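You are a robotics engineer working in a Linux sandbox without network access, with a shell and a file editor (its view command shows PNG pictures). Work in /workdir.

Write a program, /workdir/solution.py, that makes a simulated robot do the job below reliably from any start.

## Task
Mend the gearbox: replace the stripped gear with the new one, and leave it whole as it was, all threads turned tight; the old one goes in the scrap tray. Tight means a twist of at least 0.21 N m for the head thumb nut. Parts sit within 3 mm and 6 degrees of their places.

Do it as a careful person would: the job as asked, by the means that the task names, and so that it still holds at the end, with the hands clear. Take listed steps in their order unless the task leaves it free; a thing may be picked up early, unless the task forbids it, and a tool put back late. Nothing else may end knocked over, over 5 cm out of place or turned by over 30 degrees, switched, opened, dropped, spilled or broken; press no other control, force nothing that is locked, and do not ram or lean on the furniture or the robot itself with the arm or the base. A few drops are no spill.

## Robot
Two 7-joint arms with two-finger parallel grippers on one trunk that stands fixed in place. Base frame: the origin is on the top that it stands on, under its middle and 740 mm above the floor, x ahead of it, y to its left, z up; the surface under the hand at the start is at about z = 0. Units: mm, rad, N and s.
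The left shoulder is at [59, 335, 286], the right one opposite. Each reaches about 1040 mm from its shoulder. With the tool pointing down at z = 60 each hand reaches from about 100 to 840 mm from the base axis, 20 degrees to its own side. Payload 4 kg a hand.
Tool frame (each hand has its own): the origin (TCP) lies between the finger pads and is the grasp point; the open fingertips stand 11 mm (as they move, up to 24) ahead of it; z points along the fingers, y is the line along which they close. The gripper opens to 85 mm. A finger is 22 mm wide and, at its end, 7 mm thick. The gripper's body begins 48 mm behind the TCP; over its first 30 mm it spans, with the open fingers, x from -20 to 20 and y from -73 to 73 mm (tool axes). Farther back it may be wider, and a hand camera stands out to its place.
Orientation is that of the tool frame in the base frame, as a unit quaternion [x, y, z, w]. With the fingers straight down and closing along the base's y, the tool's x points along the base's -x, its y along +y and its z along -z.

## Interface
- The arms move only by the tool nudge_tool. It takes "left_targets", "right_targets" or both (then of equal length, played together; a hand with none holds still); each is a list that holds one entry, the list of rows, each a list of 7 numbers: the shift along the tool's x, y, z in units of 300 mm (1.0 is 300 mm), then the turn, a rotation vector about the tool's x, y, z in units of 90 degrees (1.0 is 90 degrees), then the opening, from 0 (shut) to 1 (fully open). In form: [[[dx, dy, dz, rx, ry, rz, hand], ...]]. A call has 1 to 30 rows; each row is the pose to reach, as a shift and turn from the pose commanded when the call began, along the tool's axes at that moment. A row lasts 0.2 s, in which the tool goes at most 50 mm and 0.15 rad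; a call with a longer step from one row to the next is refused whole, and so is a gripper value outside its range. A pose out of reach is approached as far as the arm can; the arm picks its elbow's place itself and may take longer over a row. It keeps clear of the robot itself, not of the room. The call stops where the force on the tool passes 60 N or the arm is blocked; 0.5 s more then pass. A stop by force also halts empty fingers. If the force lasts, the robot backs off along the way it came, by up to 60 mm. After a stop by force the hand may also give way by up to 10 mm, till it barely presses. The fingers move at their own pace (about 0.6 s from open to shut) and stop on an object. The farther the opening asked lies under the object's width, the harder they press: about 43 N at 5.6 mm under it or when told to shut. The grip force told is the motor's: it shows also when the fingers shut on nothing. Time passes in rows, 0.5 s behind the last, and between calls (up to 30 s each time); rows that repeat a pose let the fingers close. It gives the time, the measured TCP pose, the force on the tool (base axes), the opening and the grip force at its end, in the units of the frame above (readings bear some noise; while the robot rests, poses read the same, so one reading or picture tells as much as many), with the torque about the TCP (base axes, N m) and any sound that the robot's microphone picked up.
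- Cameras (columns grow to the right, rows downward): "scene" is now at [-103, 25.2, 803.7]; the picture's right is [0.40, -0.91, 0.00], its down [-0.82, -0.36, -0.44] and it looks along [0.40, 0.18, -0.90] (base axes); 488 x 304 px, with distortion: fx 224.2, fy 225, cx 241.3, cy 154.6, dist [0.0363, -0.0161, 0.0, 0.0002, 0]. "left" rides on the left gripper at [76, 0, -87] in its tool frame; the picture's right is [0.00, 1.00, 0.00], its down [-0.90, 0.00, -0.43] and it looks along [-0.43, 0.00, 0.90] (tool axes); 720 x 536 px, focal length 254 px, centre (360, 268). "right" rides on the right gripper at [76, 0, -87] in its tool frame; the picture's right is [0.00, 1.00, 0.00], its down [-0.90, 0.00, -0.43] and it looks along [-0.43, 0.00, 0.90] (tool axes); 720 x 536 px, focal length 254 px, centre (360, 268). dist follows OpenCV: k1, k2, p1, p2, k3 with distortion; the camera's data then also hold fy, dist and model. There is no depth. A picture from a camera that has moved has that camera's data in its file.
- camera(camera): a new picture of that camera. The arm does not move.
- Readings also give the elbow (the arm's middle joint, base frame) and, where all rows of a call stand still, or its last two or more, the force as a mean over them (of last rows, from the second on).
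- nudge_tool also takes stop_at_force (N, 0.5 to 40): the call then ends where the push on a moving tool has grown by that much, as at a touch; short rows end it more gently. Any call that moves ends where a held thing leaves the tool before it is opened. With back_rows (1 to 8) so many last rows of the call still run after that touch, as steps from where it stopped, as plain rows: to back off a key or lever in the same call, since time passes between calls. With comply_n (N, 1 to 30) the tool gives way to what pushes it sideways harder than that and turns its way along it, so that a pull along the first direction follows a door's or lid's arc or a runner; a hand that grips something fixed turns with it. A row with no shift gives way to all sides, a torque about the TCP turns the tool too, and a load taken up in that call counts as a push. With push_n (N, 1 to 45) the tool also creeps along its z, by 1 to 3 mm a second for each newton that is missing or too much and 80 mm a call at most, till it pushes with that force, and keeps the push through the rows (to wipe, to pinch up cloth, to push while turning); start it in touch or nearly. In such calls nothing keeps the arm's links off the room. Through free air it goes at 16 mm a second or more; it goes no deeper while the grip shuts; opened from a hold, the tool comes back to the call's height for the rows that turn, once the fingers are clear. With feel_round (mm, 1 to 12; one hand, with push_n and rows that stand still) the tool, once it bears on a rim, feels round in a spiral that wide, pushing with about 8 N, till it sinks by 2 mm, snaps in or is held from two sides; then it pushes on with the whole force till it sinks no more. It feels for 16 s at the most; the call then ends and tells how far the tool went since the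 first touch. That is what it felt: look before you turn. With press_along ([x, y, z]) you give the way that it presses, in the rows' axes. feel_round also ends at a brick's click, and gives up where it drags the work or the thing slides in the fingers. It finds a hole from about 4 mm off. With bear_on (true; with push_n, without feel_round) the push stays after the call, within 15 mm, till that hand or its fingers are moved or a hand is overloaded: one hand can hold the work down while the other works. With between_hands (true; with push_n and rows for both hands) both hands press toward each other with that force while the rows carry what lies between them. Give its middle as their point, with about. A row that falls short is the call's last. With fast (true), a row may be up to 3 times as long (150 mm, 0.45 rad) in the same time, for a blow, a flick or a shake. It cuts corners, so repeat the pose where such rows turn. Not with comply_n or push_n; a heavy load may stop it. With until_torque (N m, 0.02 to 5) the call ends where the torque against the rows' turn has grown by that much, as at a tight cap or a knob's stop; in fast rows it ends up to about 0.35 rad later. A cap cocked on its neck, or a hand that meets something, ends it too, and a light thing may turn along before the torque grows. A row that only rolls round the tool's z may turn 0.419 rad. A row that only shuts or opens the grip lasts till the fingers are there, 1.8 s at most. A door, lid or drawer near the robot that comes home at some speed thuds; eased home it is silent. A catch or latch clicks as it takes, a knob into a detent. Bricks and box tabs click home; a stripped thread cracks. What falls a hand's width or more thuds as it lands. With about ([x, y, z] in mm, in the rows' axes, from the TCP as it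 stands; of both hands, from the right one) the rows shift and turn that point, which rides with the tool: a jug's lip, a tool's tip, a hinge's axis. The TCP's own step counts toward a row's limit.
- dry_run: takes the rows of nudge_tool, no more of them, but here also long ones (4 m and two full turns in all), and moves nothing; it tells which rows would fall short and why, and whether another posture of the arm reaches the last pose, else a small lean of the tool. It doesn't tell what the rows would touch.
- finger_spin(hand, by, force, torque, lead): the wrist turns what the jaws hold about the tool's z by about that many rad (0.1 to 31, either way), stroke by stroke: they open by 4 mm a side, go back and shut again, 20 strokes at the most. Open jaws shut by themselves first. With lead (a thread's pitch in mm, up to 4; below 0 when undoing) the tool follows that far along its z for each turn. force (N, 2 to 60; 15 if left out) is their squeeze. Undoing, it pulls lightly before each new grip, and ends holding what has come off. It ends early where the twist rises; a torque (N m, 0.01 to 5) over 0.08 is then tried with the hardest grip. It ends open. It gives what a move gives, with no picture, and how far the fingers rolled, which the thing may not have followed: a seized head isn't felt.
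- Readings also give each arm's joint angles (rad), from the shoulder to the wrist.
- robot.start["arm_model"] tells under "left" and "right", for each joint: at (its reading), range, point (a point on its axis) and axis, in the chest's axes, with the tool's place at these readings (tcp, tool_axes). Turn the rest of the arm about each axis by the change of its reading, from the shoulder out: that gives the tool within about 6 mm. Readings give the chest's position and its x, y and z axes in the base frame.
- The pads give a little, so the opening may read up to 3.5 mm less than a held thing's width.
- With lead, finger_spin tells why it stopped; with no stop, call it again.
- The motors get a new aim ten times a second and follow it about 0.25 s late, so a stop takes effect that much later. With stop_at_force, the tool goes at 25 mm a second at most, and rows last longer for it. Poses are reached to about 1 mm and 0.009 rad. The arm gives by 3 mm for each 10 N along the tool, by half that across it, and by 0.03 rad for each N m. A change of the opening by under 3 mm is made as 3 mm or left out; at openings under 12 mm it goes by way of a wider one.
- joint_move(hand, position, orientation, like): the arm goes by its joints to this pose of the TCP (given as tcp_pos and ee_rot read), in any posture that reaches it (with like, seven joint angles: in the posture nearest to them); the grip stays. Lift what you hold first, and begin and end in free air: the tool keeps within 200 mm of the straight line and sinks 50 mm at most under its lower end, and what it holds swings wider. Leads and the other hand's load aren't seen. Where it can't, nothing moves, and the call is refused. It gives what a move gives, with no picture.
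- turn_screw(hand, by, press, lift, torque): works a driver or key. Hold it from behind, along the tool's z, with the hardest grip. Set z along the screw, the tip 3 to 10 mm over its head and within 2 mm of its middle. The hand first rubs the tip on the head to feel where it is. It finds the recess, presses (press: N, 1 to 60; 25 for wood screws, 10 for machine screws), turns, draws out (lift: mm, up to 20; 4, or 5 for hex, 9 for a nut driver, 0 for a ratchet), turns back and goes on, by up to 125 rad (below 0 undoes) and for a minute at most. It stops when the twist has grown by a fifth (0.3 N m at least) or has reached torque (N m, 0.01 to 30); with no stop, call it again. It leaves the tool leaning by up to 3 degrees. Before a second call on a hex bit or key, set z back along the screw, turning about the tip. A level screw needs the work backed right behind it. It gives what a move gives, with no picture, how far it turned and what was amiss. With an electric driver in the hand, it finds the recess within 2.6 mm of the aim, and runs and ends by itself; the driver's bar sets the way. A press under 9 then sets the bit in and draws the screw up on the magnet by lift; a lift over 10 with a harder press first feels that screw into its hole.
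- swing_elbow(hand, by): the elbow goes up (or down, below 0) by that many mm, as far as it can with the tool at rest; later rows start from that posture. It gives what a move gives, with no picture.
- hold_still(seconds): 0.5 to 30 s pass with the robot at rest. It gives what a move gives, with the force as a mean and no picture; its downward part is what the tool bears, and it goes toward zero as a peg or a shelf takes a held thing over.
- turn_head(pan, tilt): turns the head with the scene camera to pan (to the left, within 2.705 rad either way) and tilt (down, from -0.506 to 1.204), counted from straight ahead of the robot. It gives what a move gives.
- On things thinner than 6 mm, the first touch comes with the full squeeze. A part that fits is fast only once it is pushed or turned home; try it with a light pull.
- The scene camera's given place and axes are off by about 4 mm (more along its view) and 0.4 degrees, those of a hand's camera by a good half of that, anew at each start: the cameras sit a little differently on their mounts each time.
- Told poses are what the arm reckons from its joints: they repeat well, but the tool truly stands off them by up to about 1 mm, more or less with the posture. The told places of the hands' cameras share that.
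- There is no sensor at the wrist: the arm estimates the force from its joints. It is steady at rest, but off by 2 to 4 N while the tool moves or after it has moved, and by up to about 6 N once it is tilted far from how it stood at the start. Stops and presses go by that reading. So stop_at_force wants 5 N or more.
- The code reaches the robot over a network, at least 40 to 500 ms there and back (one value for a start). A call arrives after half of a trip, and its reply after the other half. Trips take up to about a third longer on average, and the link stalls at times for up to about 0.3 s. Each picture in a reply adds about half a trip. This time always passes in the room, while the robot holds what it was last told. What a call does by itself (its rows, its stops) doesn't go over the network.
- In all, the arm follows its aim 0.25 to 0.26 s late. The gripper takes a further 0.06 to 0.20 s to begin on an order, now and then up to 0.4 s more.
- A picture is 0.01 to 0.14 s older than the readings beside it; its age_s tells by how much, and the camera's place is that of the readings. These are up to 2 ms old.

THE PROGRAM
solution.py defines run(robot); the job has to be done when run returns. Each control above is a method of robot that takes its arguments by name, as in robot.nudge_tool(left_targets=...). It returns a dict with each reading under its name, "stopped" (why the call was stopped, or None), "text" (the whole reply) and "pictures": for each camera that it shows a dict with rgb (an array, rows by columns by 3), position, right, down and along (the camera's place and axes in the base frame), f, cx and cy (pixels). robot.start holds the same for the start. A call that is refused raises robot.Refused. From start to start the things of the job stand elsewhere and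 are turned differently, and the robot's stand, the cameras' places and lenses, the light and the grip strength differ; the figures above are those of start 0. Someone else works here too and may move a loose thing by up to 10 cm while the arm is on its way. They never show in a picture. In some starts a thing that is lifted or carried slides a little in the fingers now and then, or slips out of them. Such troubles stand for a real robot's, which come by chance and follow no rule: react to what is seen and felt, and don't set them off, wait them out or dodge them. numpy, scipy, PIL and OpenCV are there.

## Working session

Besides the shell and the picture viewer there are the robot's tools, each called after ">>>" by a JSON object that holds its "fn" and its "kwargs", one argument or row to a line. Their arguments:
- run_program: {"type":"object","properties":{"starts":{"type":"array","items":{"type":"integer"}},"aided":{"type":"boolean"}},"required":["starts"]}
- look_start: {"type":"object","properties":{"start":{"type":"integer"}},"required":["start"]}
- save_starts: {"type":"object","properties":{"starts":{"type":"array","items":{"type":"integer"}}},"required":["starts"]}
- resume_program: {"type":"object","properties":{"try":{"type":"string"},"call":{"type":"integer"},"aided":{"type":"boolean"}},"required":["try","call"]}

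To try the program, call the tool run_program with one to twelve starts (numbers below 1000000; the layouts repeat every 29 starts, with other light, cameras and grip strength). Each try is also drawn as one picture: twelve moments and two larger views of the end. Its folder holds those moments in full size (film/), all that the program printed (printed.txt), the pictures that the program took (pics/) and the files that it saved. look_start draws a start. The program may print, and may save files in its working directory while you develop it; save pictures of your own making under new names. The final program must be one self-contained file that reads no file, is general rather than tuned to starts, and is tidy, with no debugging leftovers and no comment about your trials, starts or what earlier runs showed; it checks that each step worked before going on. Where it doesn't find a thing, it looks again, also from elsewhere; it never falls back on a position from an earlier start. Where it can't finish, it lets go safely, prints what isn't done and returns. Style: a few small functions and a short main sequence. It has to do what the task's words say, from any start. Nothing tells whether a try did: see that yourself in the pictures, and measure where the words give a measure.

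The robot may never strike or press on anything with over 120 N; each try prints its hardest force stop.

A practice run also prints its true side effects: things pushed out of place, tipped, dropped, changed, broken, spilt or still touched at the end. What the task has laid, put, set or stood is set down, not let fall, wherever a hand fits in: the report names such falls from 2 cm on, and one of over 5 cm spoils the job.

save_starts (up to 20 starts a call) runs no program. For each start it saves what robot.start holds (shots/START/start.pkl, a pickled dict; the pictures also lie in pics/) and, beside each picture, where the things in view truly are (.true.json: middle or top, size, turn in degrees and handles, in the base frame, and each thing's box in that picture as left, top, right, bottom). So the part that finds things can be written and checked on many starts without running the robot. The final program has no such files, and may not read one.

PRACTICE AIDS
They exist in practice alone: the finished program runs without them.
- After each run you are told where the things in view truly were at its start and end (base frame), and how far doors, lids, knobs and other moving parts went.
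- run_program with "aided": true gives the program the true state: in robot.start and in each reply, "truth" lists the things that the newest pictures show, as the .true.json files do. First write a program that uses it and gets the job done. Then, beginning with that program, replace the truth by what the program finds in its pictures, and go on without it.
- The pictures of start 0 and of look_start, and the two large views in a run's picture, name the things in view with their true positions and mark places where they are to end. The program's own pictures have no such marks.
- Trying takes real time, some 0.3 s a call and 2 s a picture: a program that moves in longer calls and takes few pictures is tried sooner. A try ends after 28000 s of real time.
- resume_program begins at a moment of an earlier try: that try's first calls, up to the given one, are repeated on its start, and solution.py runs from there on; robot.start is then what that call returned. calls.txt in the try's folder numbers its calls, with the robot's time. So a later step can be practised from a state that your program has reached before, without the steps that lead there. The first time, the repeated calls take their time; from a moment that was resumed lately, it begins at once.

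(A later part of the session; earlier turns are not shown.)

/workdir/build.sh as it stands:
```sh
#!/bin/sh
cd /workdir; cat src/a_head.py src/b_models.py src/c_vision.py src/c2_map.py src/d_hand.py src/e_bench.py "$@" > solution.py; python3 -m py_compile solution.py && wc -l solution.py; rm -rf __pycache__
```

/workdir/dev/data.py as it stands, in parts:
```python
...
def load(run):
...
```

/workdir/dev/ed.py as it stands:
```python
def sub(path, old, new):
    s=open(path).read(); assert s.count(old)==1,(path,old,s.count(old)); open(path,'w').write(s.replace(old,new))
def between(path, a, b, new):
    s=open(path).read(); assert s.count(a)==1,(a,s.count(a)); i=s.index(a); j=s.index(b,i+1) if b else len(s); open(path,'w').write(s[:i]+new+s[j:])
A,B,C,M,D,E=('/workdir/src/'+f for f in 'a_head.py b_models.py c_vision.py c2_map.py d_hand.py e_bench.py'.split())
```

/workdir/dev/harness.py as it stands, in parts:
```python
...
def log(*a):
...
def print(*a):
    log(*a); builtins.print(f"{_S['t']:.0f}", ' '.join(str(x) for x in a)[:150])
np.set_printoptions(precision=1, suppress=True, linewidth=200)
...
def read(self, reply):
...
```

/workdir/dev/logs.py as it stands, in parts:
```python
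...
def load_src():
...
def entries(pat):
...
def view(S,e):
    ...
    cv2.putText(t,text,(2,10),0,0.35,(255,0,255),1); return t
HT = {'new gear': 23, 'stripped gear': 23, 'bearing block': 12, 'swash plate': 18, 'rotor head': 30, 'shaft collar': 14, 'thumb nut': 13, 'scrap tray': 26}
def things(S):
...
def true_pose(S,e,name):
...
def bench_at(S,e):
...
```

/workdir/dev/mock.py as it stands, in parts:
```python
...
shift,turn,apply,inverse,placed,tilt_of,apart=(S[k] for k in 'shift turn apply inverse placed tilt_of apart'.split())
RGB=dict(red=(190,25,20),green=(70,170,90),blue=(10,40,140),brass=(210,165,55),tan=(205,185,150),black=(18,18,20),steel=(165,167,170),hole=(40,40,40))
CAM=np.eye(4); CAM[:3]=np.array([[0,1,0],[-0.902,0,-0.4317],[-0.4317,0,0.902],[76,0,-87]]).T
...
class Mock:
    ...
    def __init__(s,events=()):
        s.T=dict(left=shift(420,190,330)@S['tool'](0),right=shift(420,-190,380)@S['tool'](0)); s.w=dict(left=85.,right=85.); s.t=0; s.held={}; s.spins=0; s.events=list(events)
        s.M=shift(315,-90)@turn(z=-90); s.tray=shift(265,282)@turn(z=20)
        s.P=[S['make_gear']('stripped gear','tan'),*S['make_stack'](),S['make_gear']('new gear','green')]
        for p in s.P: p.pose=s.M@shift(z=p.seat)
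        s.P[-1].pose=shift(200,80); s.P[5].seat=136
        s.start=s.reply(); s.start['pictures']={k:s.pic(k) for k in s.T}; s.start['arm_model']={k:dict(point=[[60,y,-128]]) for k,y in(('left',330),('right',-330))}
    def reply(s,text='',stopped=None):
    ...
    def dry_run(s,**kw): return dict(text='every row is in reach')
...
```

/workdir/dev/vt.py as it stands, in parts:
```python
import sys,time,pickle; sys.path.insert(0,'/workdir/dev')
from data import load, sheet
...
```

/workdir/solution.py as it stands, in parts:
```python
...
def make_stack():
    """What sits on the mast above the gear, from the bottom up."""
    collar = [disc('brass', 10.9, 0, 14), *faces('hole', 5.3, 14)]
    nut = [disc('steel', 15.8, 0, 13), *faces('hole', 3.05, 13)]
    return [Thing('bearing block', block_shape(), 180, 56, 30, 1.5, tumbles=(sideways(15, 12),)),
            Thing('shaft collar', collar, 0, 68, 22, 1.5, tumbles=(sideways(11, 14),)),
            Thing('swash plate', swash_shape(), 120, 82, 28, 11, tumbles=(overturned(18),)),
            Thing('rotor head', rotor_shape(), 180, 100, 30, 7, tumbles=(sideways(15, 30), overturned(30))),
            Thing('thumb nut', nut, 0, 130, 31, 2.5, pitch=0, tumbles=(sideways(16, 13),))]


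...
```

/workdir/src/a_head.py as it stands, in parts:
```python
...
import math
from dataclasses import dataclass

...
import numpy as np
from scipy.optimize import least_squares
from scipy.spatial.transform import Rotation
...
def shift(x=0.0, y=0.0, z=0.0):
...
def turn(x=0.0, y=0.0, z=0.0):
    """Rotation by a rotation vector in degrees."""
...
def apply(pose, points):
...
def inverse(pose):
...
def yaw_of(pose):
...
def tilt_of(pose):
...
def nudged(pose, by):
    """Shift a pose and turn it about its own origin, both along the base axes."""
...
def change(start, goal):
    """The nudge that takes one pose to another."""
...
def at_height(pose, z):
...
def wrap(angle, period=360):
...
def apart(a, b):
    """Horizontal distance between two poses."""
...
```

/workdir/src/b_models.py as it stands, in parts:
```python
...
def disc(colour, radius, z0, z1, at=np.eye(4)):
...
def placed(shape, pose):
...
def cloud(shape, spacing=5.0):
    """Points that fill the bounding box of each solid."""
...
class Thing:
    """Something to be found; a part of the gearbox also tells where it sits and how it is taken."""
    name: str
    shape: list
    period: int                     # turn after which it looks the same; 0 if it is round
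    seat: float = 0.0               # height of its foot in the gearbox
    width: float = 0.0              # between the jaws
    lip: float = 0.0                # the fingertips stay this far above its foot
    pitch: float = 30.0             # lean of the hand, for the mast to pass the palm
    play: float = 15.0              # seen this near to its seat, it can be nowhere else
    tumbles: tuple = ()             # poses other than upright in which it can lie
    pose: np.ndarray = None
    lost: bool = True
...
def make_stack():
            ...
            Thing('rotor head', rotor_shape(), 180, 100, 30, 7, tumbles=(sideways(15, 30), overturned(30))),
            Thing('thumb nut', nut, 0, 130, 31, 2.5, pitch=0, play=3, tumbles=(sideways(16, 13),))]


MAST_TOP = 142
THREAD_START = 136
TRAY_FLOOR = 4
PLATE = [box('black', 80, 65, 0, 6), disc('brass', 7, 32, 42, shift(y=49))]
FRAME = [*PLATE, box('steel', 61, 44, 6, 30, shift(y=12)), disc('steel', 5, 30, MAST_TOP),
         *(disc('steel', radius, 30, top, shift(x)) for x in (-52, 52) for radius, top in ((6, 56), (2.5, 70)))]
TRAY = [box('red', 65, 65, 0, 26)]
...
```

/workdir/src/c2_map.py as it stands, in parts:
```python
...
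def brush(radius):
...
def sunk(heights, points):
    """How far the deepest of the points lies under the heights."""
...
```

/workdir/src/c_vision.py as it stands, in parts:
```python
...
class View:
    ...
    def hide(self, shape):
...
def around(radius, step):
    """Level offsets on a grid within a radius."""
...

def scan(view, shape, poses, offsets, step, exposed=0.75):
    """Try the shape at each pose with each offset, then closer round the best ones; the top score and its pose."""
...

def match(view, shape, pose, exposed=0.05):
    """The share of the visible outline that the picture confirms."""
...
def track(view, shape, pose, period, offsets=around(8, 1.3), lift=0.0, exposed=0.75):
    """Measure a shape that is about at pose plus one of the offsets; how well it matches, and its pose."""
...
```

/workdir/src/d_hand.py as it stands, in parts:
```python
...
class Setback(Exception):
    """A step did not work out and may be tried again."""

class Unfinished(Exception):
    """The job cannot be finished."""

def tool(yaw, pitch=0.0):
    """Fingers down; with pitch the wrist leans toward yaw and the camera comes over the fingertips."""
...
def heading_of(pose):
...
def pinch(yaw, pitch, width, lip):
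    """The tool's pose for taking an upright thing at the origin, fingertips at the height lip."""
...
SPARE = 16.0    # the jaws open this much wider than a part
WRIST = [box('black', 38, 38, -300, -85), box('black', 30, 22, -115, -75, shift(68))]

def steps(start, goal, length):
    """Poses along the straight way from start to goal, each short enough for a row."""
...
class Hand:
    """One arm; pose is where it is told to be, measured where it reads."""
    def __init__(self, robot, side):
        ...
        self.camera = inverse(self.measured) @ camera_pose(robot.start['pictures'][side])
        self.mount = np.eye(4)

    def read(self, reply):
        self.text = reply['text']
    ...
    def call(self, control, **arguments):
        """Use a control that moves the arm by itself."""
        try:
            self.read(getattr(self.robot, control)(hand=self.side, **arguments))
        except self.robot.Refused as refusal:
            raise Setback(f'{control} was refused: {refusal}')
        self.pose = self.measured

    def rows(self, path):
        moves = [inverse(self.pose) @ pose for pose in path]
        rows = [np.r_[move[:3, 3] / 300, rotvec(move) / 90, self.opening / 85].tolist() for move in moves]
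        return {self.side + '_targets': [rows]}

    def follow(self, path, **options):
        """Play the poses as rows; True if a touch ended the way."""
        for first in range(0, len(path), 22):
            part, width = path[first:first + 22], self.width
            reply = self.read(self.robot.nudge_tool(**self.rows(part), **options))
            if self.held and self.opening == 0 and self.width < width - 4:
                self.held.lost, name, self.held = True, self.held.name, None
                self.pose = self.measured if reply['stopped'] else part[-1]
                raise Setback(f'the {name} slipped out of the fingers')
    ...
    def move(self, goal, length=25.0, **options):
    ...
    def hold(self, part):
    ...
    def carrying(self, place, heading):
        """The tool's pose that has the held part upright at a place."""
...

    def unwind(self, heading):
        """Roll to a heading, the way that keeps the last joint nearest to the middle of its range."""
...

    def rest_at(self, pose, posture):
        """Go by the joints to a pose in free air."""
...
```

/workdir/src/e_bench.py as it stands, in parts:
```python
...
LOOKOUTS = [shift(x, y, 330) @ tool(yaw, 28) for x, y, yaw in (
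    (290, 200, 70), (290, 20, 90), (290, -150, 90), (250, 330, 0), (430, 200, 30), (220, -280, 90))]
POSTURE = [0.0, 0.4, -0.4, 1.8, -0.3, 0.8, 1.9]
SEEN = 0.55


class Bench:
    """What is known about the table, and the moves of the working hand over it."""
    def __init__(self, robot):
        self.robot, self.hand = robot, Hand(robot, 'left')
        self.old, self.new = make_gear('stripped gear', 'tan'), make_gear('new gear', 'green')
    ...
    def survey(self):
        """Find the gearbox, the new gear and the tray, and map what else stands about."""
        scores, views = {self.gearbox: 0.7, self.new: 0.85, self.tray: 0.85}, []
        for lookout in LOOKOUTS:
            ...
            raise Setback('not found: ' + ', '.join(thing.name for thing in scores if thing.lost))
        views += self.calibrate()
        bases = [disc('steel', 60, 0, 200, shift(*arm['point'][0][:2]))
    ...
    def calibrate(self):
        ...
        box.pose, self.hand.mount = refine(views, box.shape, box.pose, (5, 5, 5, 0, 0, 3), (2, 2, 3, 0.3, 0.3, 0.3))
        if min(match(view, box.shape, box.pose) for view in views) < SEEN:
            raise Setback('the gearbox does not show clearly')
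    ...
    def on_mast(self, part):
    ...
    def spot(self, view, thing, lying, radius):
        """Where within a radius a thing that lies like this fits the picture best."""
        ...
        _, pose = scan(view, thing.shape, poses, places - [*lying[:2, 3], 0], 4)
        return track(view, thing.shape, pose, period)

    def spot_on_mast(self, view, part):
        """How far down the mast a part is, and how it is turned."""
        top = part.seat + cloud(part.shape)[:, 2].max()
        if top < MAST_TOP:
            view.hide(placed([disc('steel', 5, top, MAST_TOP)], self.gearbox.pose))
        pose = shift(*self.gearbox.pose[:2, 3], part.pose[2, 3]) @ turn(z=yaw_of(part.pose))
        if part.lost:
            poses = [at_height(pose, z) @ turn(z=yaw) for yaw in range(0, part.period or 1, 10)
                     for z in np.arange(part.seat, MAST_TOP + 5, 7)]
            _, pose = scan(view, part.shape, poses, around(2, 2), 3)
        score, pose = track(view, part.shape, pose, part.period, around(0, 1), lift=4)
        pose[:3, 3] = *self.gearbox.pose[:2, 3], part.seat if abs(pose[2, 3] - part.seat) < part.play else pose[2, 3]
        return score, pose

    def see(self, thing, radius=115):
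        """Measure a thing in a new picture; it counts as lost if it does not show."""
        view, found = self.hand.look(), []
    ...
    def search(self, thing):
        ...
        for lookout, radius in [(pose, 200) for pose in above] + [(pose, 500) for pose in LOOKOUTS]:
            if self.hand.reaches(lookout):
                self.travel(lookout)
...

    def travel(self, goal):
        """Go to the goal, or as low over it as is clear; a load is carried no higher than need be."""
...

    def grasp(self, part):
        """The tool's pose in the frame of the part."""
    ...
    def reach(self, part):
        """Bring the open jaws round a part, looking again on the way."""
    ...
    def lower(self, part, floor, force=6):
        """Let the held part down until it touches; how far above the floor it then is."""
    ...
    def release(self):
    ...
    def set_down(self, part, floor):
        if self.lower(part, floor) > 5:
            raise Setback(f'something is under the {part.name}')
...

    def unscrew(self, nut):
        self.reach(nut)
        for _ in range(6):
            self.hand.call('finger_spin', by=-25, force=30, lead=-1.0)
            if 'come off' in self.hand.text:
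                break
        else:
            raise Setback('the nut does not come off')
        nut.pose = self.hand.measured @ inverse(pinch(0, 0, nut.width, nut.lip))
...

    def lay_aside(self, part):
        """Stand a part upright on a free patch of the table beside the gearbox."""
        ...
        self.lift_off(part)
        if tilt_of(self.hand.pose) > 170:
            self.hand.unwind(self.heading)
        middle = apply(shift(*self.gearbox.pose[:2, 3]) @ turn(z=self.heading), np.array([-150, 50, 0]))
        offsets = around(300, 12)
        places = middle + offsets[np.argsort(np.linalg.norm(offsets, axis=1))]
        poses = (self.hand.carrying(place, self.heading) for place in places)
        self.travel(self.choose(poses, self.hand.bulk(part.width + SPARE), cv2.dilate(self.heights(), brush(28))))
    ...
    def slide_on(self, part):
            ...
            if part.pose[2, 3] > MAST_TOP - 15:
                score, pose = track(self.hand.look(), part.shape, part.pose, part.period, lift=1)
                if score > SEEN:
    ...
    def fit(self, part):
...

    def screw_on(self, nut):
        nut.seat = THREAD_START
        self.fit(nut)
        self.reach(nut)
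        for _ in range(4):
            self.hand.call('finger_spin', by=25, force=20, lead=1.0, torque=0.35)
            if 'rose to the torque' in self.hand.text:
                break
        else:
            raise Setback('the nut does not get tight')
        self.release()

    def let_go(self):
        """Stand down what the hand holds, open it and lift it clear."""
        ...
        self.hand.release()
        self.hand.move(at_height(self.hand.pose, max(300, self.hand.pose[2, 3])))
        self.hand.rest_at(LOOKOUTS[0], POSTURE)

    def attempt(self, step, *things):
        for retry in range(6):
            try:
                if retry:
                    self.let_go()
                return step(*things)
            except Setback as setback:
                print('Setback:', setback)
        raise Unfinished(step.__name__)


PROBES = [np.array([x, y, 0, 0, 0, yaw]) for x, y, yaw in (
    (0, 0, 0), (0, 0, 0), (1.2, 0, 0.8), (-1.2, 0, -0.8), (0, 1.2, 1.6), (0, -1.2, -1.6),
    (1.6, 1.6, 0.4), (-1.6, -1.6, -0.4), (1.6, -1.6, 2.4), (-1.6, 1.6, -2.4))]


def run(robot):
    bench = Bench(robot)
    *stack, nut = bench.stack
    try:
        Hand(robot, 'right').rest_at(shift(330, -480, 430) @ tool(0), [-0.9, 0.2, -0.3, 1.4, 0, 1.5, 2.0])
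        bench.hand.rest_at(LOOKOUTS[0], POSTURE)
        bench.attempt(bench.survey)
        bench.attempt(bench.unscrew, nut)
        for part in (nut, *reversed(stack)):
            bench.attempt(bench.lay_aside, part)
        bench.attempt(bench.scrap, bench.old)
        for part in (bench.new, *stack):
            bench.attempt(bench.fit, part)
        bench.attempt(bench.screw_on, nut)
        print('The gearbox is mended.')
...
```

```bash
cd /workdir && sed -i 's/exposed=0.75/exposed=0.6/; s/exposed=0.05/exposed=0.3/' src/c_vision.py && python3 - <<'X'
exec(open('/workdir/dev/ed.py').read())
between(E,"    def spot_on_mast","    def see",'''    def spot_on_mast(self, view, part):
        """How far down the mast a part is, and how it is turned."""
        shape, top = part.shape, part.seat + cloud(part.shape)[:, 2].max()
        if top < MAST_TOP:
            shape = [solid for solid in shape if solid[0] != 'hole']
            view.hide(placed([disc('steel', 5, top, MAST_TOP)], self.gearbox.pose))
        pose = shift(*self.gearbox.pose[:2, 3], part.pose[2, 3]) @ turn(z=yaw_of(part.pose))
        if part.lost:
            poses = [at_height(pose, z) @ turn(z=yaw) for yaw in range(0, part.period or 1, 10)
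                     for z in np.arange(part.seat, MAST_TOP + 5, 7)]
            _, pose = scan(view, shape, poses, around(0, 1), 3, exposed=0.4)
        score, pose = track(view, shape, pose, part.period, around(0, 1), lift=4, exposed=0.4)
        pose[:3, 3] = *self.gearbox.pose[:2, 3], part.seat if abs(pose[2, 3] - part.seat) < part.play else pose[2, 3]
        return score, pose

''')
sub(E,"part.period, lift=1)","part.period, lift=1, exposed=0.3)")
sub(E,"return track(view, thing.shape, pose, period)","score, pose = track(view, thing.shape, pose, period)\n        return score * (1 if tilt_of(pose) < 45 else 0.85), pose")
# hand
sub(D,"WRIST = [","HAND_LENGTH = 310.0     # from the wrist to the TCP\nWRIST = [")
sub(D,"        self.mount = np.eye(4)\n","        self.mount = np.eye(4)\n        self.shoulder = np.array(robot.start['arm_model'][side]['point'][1][:2])\n")
between(D,"    def unwind","    def rest_at",'''    def stance(self, pose):
        """Bearing and distance of the wrist from the shoulder, and the heading counted from that bearing."""
        x, y = (pose @ shift(z=-HAND_LENGTH))[:2, 3] - self.shoulder
        bearing = math.degrees(math.atan2(y, x))
        return np.array([bearing, math.hypot(x, y), 171 + wrap(heading_of(pose) - bearing - 171)])

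    def strain(self, pose):
        """How near a pose brings the elbow and the last joint to their ends."""
        _, distance, roll = self.stance(pose)
        return max(0, 400 - distance, distance - 680) + 4 * max(0, 30 - roll, roll - 290)

    def way(self, goal):
        """Poses from here to a goal; the wrist keeps off the shoulder and rolls within its range."""
        def frame(bearing, distance, roll):
            return shift(*self.shoulder) @ turn(z=bearing) @ shift(distance) @ turn(z=roll)

        start, end = self.stance(self.pose), self.stance(goal)
        roll = 171 - math.degrees(self.joints[4] + self.joints[6])
        start[2] = roll + wrap(start[2] - roll)
        first, last = inverse(frame(*start)) @ self.pose, inverse(frame(*end)) @ goal
        count = max(len(steps(self.pose, goal, 20)), math.ceil(abs(end[2] - start[2]) / 8))
        shares = np.linspace(0, 1, count + 1)
        stances = start + np.outer(shares, end - start)
        stances[:, 1] = 1 / ((1 - shares) / start[1] + shares / end[1])
        return [frame(*stance) @ nudged(first, share * change(first, last)) for share, stance in zip(shares, stances)]

    def reaches(self, path):
        return 'short' not in self.robot.dry_run(**self.rows(path[::-1 - len(path) // 29][::-1]))['text']

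''')
between(E,"    def travel","    def grasp",'''    def route(self, goal):
        """The way to the goal, or to as low over it as is clear; a load is carried no higher than need be."""
        hand, heights = self.hand, np.maximum(cv2.dilate(self.heights(), brush(12)), 32) + 8
        way, bulk = hand.way(goal), hand.bulk()
        floors = [pose[2, 3] + sunk(heights, apply(pose, bulk)) for pose in way]
        needs = maximum_filter1d(floors, 3)
        ahead = np.maximum.accumulate(needs[::-1])[::-1]
        levels = np.minimum(np.maximum.accumulate(needs), ahead) if hand.held else np.maximum(ahead, np.array(way)[:, 2, 3])
        first, *middle, last = map(at_height, way, levels)
        corners = [hand.pose, first, first, *middle, last, last, at_height(goal, max(floors[-1], goal[2, 3]))]
        return [pose for leg in zip(corners, corners[1:]) for pose in steps(*leg, 25)]

    def travel(self, goal):
        self.hand.follow(self.route(goal))

    def choose(self, poses, bulk, heights):
        """The first of the tool's poses that is clear and in reach."""
        clear = (pose for pose in poses if sunk(heights, apply(pose, bulk)) < 1)
        for pose in itertools.islice(clear, 40):
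            if self.hand.reaches([*self.route(pose), pose]):
                return pose
        raise Setback('no pose of the hand is clear and in reach')

    def handiest(self, poses):
        """The poses that point down enough, the easiest first; at the mast, those with the usual heading."""
        def cost(pose):
            askew = abs(wrap(heading_of(pose) - self.heading))
            return askew if apart(pose, self.gearbox.pose) < 20 else self.hand.strain(pose) + 0.3 * askew

        return sorted((pose for pose in poses if tilt_of(pose) > 130), key=cost)

''')
sub(E,'''        if tilt_of(self.hand.pose) > 170:
            self.hand.unwind(self.heading)
''','')
sub(E,"poses = (self.hand.carrying(place, self.heading) for place in places)",
 "poses = (self.handiest([self.hand.carrying(place, self.heading - yaw) for yaw in (0, 30, 60)])[0] for place in places)")
sub(E,"if self.hand.reaches(lookout):","if self.hand.reaches(self.route(lookout)):")
sub(E,"self.lower(part, floor) > 5:","self.lower(part, floor) > 8:")
sub(A,"from scipy.optimize","from scipy.ndimage import maximum_filter1d\nfrom scipy.optimize")
sub(E,'''        self.hand.move(at_height(self.hand.pose, max(300, self.hand.pose[2, 3])))
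''','''        with suppress(Setback):
            self.hand.move(at_height(self.hand.pose, max(300, self.hand.pose[2, 3])))
        if self.hand.pose[2, 3] < 200:
            raise Setback('the hand does not come clear')
''')
sub(A,"from dataclasses","from contextlib import suppress\nfrom dataclasses")
X
awk '$1>326 && $1<353' runs/021_start45/verbose.txt | cut -c1-180 | grep -v "settle\|track" | head -24
cat > /tmp/c7.py <<'E'
import sys; sys.path.insert(0,'/workdir/dev')
from logs import *
from multiprocessing import Pool
S=load_src(); np.set_printoptions(precision=2,suppress=True,linewidth=200); globals().update({k:S[k] for k in 'shift turn apply inverse placed track apart change wrap nudged disc tilt_of scan around at_height match'.split()})
def job(e):
    out=[]; tag=e['run'][-2:]+'#'+str(e['i']); b,T=bench_at(S,e); P=true_pose(S,e,'thumb nut')
    if e['by']=='survey':
        whole=S['PLATE']+[s for p in b.built for s in placed(p.shape,shift(z=p.seat))]; b.gearbox.shape=whole; v=view(S,e)
        for th in (b.gearbox,b.new,b.tray):
            poses=[at_height(shift(*e['tool'][:3,3]),0)@turn(z=y) for y in range(0,th.period or 1,10)]
            _,p=scan(v,th.shape,poses,around(300,5),5); s,p=track(v,th.shape,p,th.period,around(20,1.3))
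            Q=true_pose(S,e,'thumb nut' if th is b.gearbox else th.name); ok=Q is not None and apart(p,Q)<10 and (th is not b.gearbox or abs(wrap(S['yaw_of'](p)+90,180))<6)
            out.append((th.name,'ok' if ok else 'wrong',s,tag))
    if e['by']=='calibrate':
        whole=S['PLATE']+[s for p in b.built for s in placed(p.shape,shift(z=p.seat))]; v=view(S,e); s,p=track(v,whole,at_height(P,0),360); out.append(('calib','ok',s,tag))
        s,p=track(v,whole,at_height(P,0)@turn(z=180),360); out.append(('calib','flip',s,tag))
    if e['by']=='see' and b.tray.pose is not None and apart(e['tool'],b.tray.pose)<20:
        v=view(S,e); v.hide(placed(b.old.shape,b.old.pose)); out.append(('tray near','ok',b.spot(v,b.tray,b.tray.pose,115)[0],tag))
    if e['by']=='see' and not e['held'] and apart(e['tool'],b.gearbox.pose)<15:
        on=[(q[2,3],n) for n in HT if (q:=true_pose(S,e,n)) is not None and q[2,3]>20]
        if on:
            z,n=max(on); th=T[n]
            for lost in (False,True):
                th.lost=lost; th.pose=true_pose(S,e,n)@turn(z=40*lost); s,p=b.spot_on_mast(view(S,e),th); er=change(true_pose(S,e,n),p); out.append((n,f'mast{lost:d}'+('' if abs(er[2])<2.5 and abs(wrap(er[5],th.period or 1e-6))<2 else ' BAD'),s,tag+f'z{er[2]:.0f}'))
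            for n2,th in T.items():
                if th.seat>z+10: th.lost=True; out.append((n2,'absent',b.spot_on_mast(view(S,e),th)[0],tag))
    return out
R=sum(Pool(2).map(job,list(entries(sys.argv[1])),1),[])
for k in sorted({r[:2] for r in R}):
    rs=sorted([r for r in R if r[:2]==k],key=lambda r:r[2]); print(k,len(rs),np.percentile([r[2] for r in rs],[0,50,100]),rs[0][3],rs[-1][3])
E
export OMP_NUM_THREADS=1 OPENBLAS_NUM_THREADS=1; time python3 /tmp/c7.py '021_*[0457]'
```

```text
 326.3       . l [ 143.2 -210.2   64.1] h90 p30 w37.7 F [-0.3, -0.5, -1.9] q [ 1.2  0.7 -0.2  2.  -0.  -0.1  0.3] 
 331.4       . l [ 265.3 -132.6  114.8] h90 p30 w37.7 F [-0.1, -0.4, 1.5] q [ 0.6  0.6 -0.5  2.1 -0.   0.1  0.6] 
 331.4    see shaft collar True [ 265.6 -139.6   73.1] y-90.2 t0 true [266.0, -140.0, 75.0] -90.0 tilt 0 ERR [-0.4  0.4  5.1] -0.0
 332.5       . l [ 265.5 -132.7  115. ] h90 p30 w37.7 F [-0.4, -0.2, 1.4] q [ 0.6  0.6 -0.5  2.1 -0.   0.1  0.6] 
 333.9       . l [ 266.  -133.3  100.6] h90 p30 w37.7 F [-0.4, 0.5, 2.7] q [ 0.6  0.6 -0.5  2.1 -0.   0.1  0.6] 
 335.1       . l [ 265.9 -133.3  100.7] h90 p30 w21.8 F [-0.4, 0.3, 2.9] q [ 0.6  0.6 -0.5  2.1 -0.   0.1  0.6] 
 339.8       . l [ 266.9 -133.5  178.4] h90 p30 w21.8 F [-1.8, -0.1, -0.7] q [ 0.5  0.5 -0.6  2.  -0.1  0.3  0.6] 
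 345.0       . l [ 244.4 -222.9   95. ] h90 p30 w21.8 F [-0.6, 2.0, 0.3] q [ 0.9  0.7 -0.4  1.9 -0.   0.1  0.5] 
 348.8       . l [ 215.4 -342.8   67. ] h90 p30 w21.8 F [-1.3, 1.1, -0.6] q [ 1.2  0.9 -0.2  1.5 -0.   0.3  0.3] 
 348.8 LOWER shaft collar
 351.8       . l [ 215.3 -343.1   32.8] h90 p30 w21.8 F [-1.0, 0.6, 2.1] q [ 1.2  0.9 -0.2  1.5 -0.   0.2  0.3] ['stopped in row 11 (left hand): the force on the tool changed by as
 351.8    lower -> 5.2
 351.8 Setback: something is under the shaft collar
 351.8 LET_GO
 351.8 LAY_ASIDE shaft collar
 351.8 TAKE shaft collar
('bearing block', 'absent') 13 [0.05 0.08 0.14] 45#24 44#17
('bearing block', 'mast0') 13 [1. 1. 1.] 30#15z0 44#15z0
('bearing block', 'mast1') 13 [1. 1. 1.] 30#15z0 44#15z0
('calib', 'flip') 28 [0.2  0.28 0.43] 45#4 50#6
('calib', 'ok') 28 [0.63 0.77 0.87] 45#3 50#4
('gearbox', 'ok') 15 [0.28 0.71 0.84] 45#1 50#1
('gearbox', 'wrong') 6 [0.04 0.05 0.11] 50#0 45#0
('new gear', 'mast0') 6 [0.96 0.98 0.98] 45#24z-0 55#23z-0
('new gear', 'mast1') 6 [0.96 0.97 0.98] 45#24z-0 44#23z-0
('new gear', 'ok') 15 [0.17 1.   1.  ] 45#1 57#1
('new gear', 'wrong') 6 [0.15 0.24 0.34] 30#2 57#2
('rotor head', 'absent') 56 [0.02 0.12 0.22] 37#26 50#17
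('rotor head', 'mast0') 12 [0.88 0.95 0.96] 37#35z0 57#9z0
('rotor head', 'mast1') 12 [0.88 0.95 0.96] 37#35z0 57#9z0
('scrap tray', 'ok') 13 [0.19 0.96 1.  ] 37#1 50#1
('scrap tray', 'wrong') 8 [0.16 0.17 0.42] 55#1 57#2
('shaft collar', 'absent') 26 [0.   0.03 0.1 ] 30#23 57#17
('shaft collar', 'mast0') 16 [0.61 0.89 0.99] 45#32z0 55#13z0
('shaft collar', 'mast1') 15 [0.68 0.92 0.99] 45#32z0 50#29z0
('shaft collar', 'mast1 BAD') 1 [0.65 0.65 0.65] 45#33z28 45#33z28
('stripped gear', 'mast0') 7 [0.68 0.75 0.8 ] 37#17z-0 57#17z-0
('stripped gear', 'mast1') 7 [0.68 0.76 0.8 ] 37#17z-0 57#17z-0
('swash plate', 'absent') 42 [0.02 0.03 0.04] 44#17 50#17
('swash plate', 'mast0') 14 [0.97 0.99 1.  ] 37#11z0 30#34z0
('swash plate', 'mast1') 14 [0.97 1.   1.  ] 37#11z0 30#34z0
('thumb nut', 'absent') 68 [0.09 0.29 0.6 ] 57#13 50#17
('thumb nut', 'mast0') 13 [0.8  0.91 0.99] 55#39z-0 44#7z0
('thumb nut', 'mast0 BAD') 4 [0.65 0.71 0.77] 30#41z4 44#38z-6
('thumb nut', 'mast1') 14 [0.77 0.91 0.99] 44#38z-2 44#7z0
('thumb nut', 'mast1 BAD') 3 [0.65 0.69 0.73] 30#41z5 44#39z-6
('tray near', 'ok') 18 [0.76 0.88 0.98] 44#19 50#18
real	1m26.392s
user	2m46.151s
sys	0m4.167s
```

```bash
cd /workdir && grep -h "fingers rolled" runs/021_start{30,37,44,49,50,55}/verbose.txt | sed -E 's/F \[.*q \[[^]]*\]//' | cut -c1-200 | tail -7; python3 - <<'X'
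exec(open('/workdir/dev/ed.py').read())
sub(B,"pitch=0, play=3, tumbles","pitch=0, tumbles")
sub(B,"play: float = 15.0 ","play: float = 20.0 ")
sub(B,"MAST_TOP = 142\n","PIN_TOP = 70\nMAST_SHOULDER = 129\nMAST_TOP = 142\n")
sub(B,"(2.5, 70)","(2.5, PIN_TOP)")
sub(E,"for z in np.arange(part.seat, MAST_TOP + 5, 7)]","for z in (part.seat, PIN_TOP, MAST_SHOULDER, MAST_TOP) if z >= part.seat]")
sub(E,"{self.gearbox: 0.7, self.new: 0.85, self.tray: 0.85}","dict.fromkeys((self.gearbox, self.new, self.tray), SEEN)")
sub(E,"for view in views) < SEEN:","for view in views) < 0.45:")
sub(E,"self.lower(part, floor) > 8:","self.lower(part, floor) > 6:")
X
grep -n "rolled" runs/021_start44/calls.txt | tail -2; python3 - <<'X'
import pickle,glob
print(open('/workdir/runs/021_start44/calls.txt').read()[-900:])
X
```

```text
 804.9       . l [ 265.2 -139.4  157.8] h67 p1 w44.7  ['fingers rolled: 6.51', 'strokes: 5', 'stopped: the twist at the wrist rose to the torque asked for']
 105.2       . l [ 264.5 -140.2  157.6] h-50 p0 w47.7  ['fingers rolled: -13.265', 'strokes: 5']
 176.0       . l [ 264.9 -140.3  159.8] h-50 p1 w47.7  ['fingers rolled: -12.566', 'strokes: 5']
 244.2       . l [ 264.3 -140.3  167.5] h-51 p0 w31.8  ['fingers rolled: -12.566', 'strokes: 5', 'stopped: it has come off its thread and is still held']
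 652.6       . l [ 264.5 -139.4  158.9] h-91 p1 w47.7  ['fingers rolled: 15.708', 'strokes: 6']
 712.2       . l [ 264.4 -140.3  158. ] h-91 p1 w47.7  ['fingers rolled: 12.566', 'strokes: 5']
 785.0       . l [ 264.4 -140.2  156.7] h83 p1 w47.7  ['fingers rolled: 10.105', 'strokes: 7', 'stopped: the twist at the wrist rose to the torque asked for']
e_tool
193 538.4 s nudge_tool
194 540.0 s nudge_tool
195 545.0 s nudge_tool
196 547.7 s nudge_tool
197 547.8 s camera
198 548.7 s nudge_tool
199 552.3 s nudge_tool
200 553.3 s nudge_tool
201 555.0 s nudge_tool
202 555.1 s camera
203 555.3 s dry_run
204 556.0 s nudge_tool
205 561.0 s nudge_tool
206 562.7 s nudge_tool
207 562.8 s camera
208 563.6 s nudge_tool
209 566.0 s nudge_tool
210 567.0 s nudge_tool
211 571.9 s nudge_tool
212 573.3 s nudge_tool
213 573.4 s camera
214 574.2 s nudge_tool
215 576.0 s nudge_tool
216 577.0 s nudge_tool
217 578.5 s nudge_tool
218 578.6 s camera
219 578.8 s dry_run
220 579.5 s nudge_tool
221 580.5 s nudge_tool
222 580.5 s camera
223 581.4 s nudge_tool
224 582.7 s nudge_tool
225 646.6 s finger_spin
226 705.5 s finger_spin
227 770.7 s finger_spin
228 771.8 s nudge_tool
229 772.8 s nudge_tool
230 773.7 s nudge_tool
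231 775.5 s nudge_tool
232 780.9 s joint_move
```

```bash
cd /workdir && python3 - <<'X'
exec(open('/workdir/dev/ed.py').read())
between(D,"class Unfinished","def tool(","")
sub(D,'''            self.read(getattr(self.robot, control)(hand=self.side, **arguments))
''','''            reply = self.read(getattr(self.robot, control)(hand=self.side, **arguments))
''')
sub(D,'''        self.pose = self.measured

    def rows''','''        self.pose = self.measured
        return reply

    def spin(self, until, **how):
        """Turn a nut stroke by stroke until the reply tells of the end; the turns made, or None."""
        turns = 0.0
        for _ in range(8):
            turns += abs(self.call('finger_spin', **how)['fingers rolled']) / math.tau
            if until in self.text:
                return turns
            if turns > THREAD_TURNS + 2:
                break
        return None

    def rows''')
sub(B,"THREAD_START = 136\n","THREAD_START = 136\nTHREAD_TURNS = 6\n")
between(E,"    def unscrew","    def lay_aside",'''    def unscrew(self, nut):
        self.reach(nut)
        if self.hand.spin('come off', by=-25, force=30, lead=-1.0) is None:
            raise Setback('the nut does not come off')
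        nut.pose = self.hand.measured @ inverse(pinch(0, 0, nut.width, nut.lip))
        self.hand.hold(nut)

''')
between(E,"    def screw_on","    def let_go",'''    def screw_on(self, nut):
        if self.on_mast(nut):
            self.unscrew(nut)
        nut.seat = THREAD_START
        self.fit(nut)
        self.reach(nut)
        turns = self.hand.spin('rose to the torque', by=25, force=20, lead=1.0, torque=0.35)
        self.release()
        if turns is None or abs(turns - THREAD_TURNS) > 1.3:
            raise Setback('the nut does not get tight at the end of its thread')

''')
between(E,"    def attempt",None,'''    def attempt(self, step, *things):
        """Do a step of the job, starting it anew after a setback; True once it has worked."""
        for retry in range(6):
            try:
                if retry:
                    self.let_go()
                step(*things)
                return True
            except Setback as setback:
                print('Setback:', setback)
        return False


def run(robot):
    bench = Bench(robot)
    *stack, nut = bench.stack
    plan = [(bench.survey,), (bench.unscrew, nut),
            *((bench.lay_aside, part) for part in (nut, *reversed(stack))),
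            (bench.scrap, bench.old),
            *((bench.fit, part) for part in (bench.new, *stack)),
            (bench.screw_on, nut)]
    while plan and bench.attempt(*plan[0]):
        plan.pop(0)
    with suppress(Setback):
        bench.let_go()
    for step, *things in plan:
        print('Not done:', step.__name__.replace('_', ' '), *(thing.name for thing in things))
    if not plan:
        print('The gearbox is mended.')
''')
sub(E,"SEEN = 0.55\n","""PARKED = shift(330, -480, 430) @ tool(0), [-0.9, 0.2, -0.3, 1.4, 0.0, 1.5, 2.0]
PROBES = [np.array([x, y, 0, 0, 0, yaw]) for x, y, yaw in (
    (0, 0, 0), (0, 0, 0), (1.2, 0, 0.8), (-1.2, 0, -0.8), (0, 1.2, 1.6), (0, -1.2, -1.6),
    (1.6, 1.6, 0.4), (-1.6, -1.6, -0.4), (1.6, -1.6, 2.4), (-1.6, 1.6, -2.4))]
SEEN = 0.55
""")
sub(E,"self.robot, self.hand = robot, Hand(robot, 'left')","self.robot, self.hand, self.other = robot, Hand(robot, 'left'), Hand(robot, 'right')")
sub(E,'''        scores, views = dict''','''        self.other.rest_at(*PARKED)
        self.hand.rest_at(LOOKOUTS[0], POSTURE)
        scores, views = dict''')
sub('/workdir/dev/mock.py',"dict(point=[[60,y,-128]])","dict(point=[[60,y,-128],[59,y,0]])")
sub('/workdir/dev/harness.py',"    log(*a); builtins.print","    log(*a)\n    if a[0] == 'Not done:' and _S.setdefault('nd', a) != a: return\n    builtins.print")
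X
./build.sh dev/harness.py && python3 dev/mock.py 2>&1 | tail -5; python3 - <<'X'
import pickle,glob,json
c={}
for f in glob.glob('/workdir/shots/*/pics/*scene*.true.json'):
    for t in (lambda j: j if isinstance(j,list) else j.get('things',[]))(json.load(open(f))):
        if 'nut' in t['name']: c.setdefault(tuple(t['centre'][:2]),[]).append(int(f.split('/')[3].replace('start','')))
print({k:sorted(v) for k,v in c.items()})
X
```

```text
1063 solution.py
                                              ~~~~~^^^
  File "/workdir/dev/mock.py", line 28, in pic
    if q[:,2].max()>1: S['fill'](im,(q[:,:2]/np.maximum(q[:,2:],1)*254.2+[360,268])*2-0.5,RGB[c])
                                                                                          ~~~^^^
KeyError: 'background'
{(315.0, -90.0): [0, 2, 3, 4, 10, 14, 17, 19, 24, 27, 28, 33], (265.0, -140.0): [1, 7, 8, 9, 12, 13, 15, 16, 18, 21, 22, 23, 26], (265.0, -90.0): [5, 25], (315.0, -140.0): [6, 11, 20]}
```

```bash
cd /workdir && sed -i 's/RGB=dict(/RGB=dict(background=(150,150,150),/' dev/mock.py && python3 dev/mock.py 2>&1 | tail -5
```

```text
275 The gearbox is mended.
t 275 [('stripp', [-50.0, 372.0, -28.0, 0.0, 0.0, -45.0]), ('bearin', [-0.0, -0.0, 0.0, 0.0, 0.0, 0.0]), ('shaft ', [-0.0, -0.0, 0.0, 0.0, 0.0, 0.0]), ('swash ', [-0.0, -0.0, 0.0, 0.0, 0.0, -0.0]), ('rotor ', [-0.0, -0.0, 0.0, 0.0, 0.0, 0.0]), ('thumb ', [-0.0, 0.0, -6.0, 0.0, 0.0, 0.0]), ('new ge', [-0.0, -0.0, 0.0, -0.0, -0.0, -165.0])]
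```

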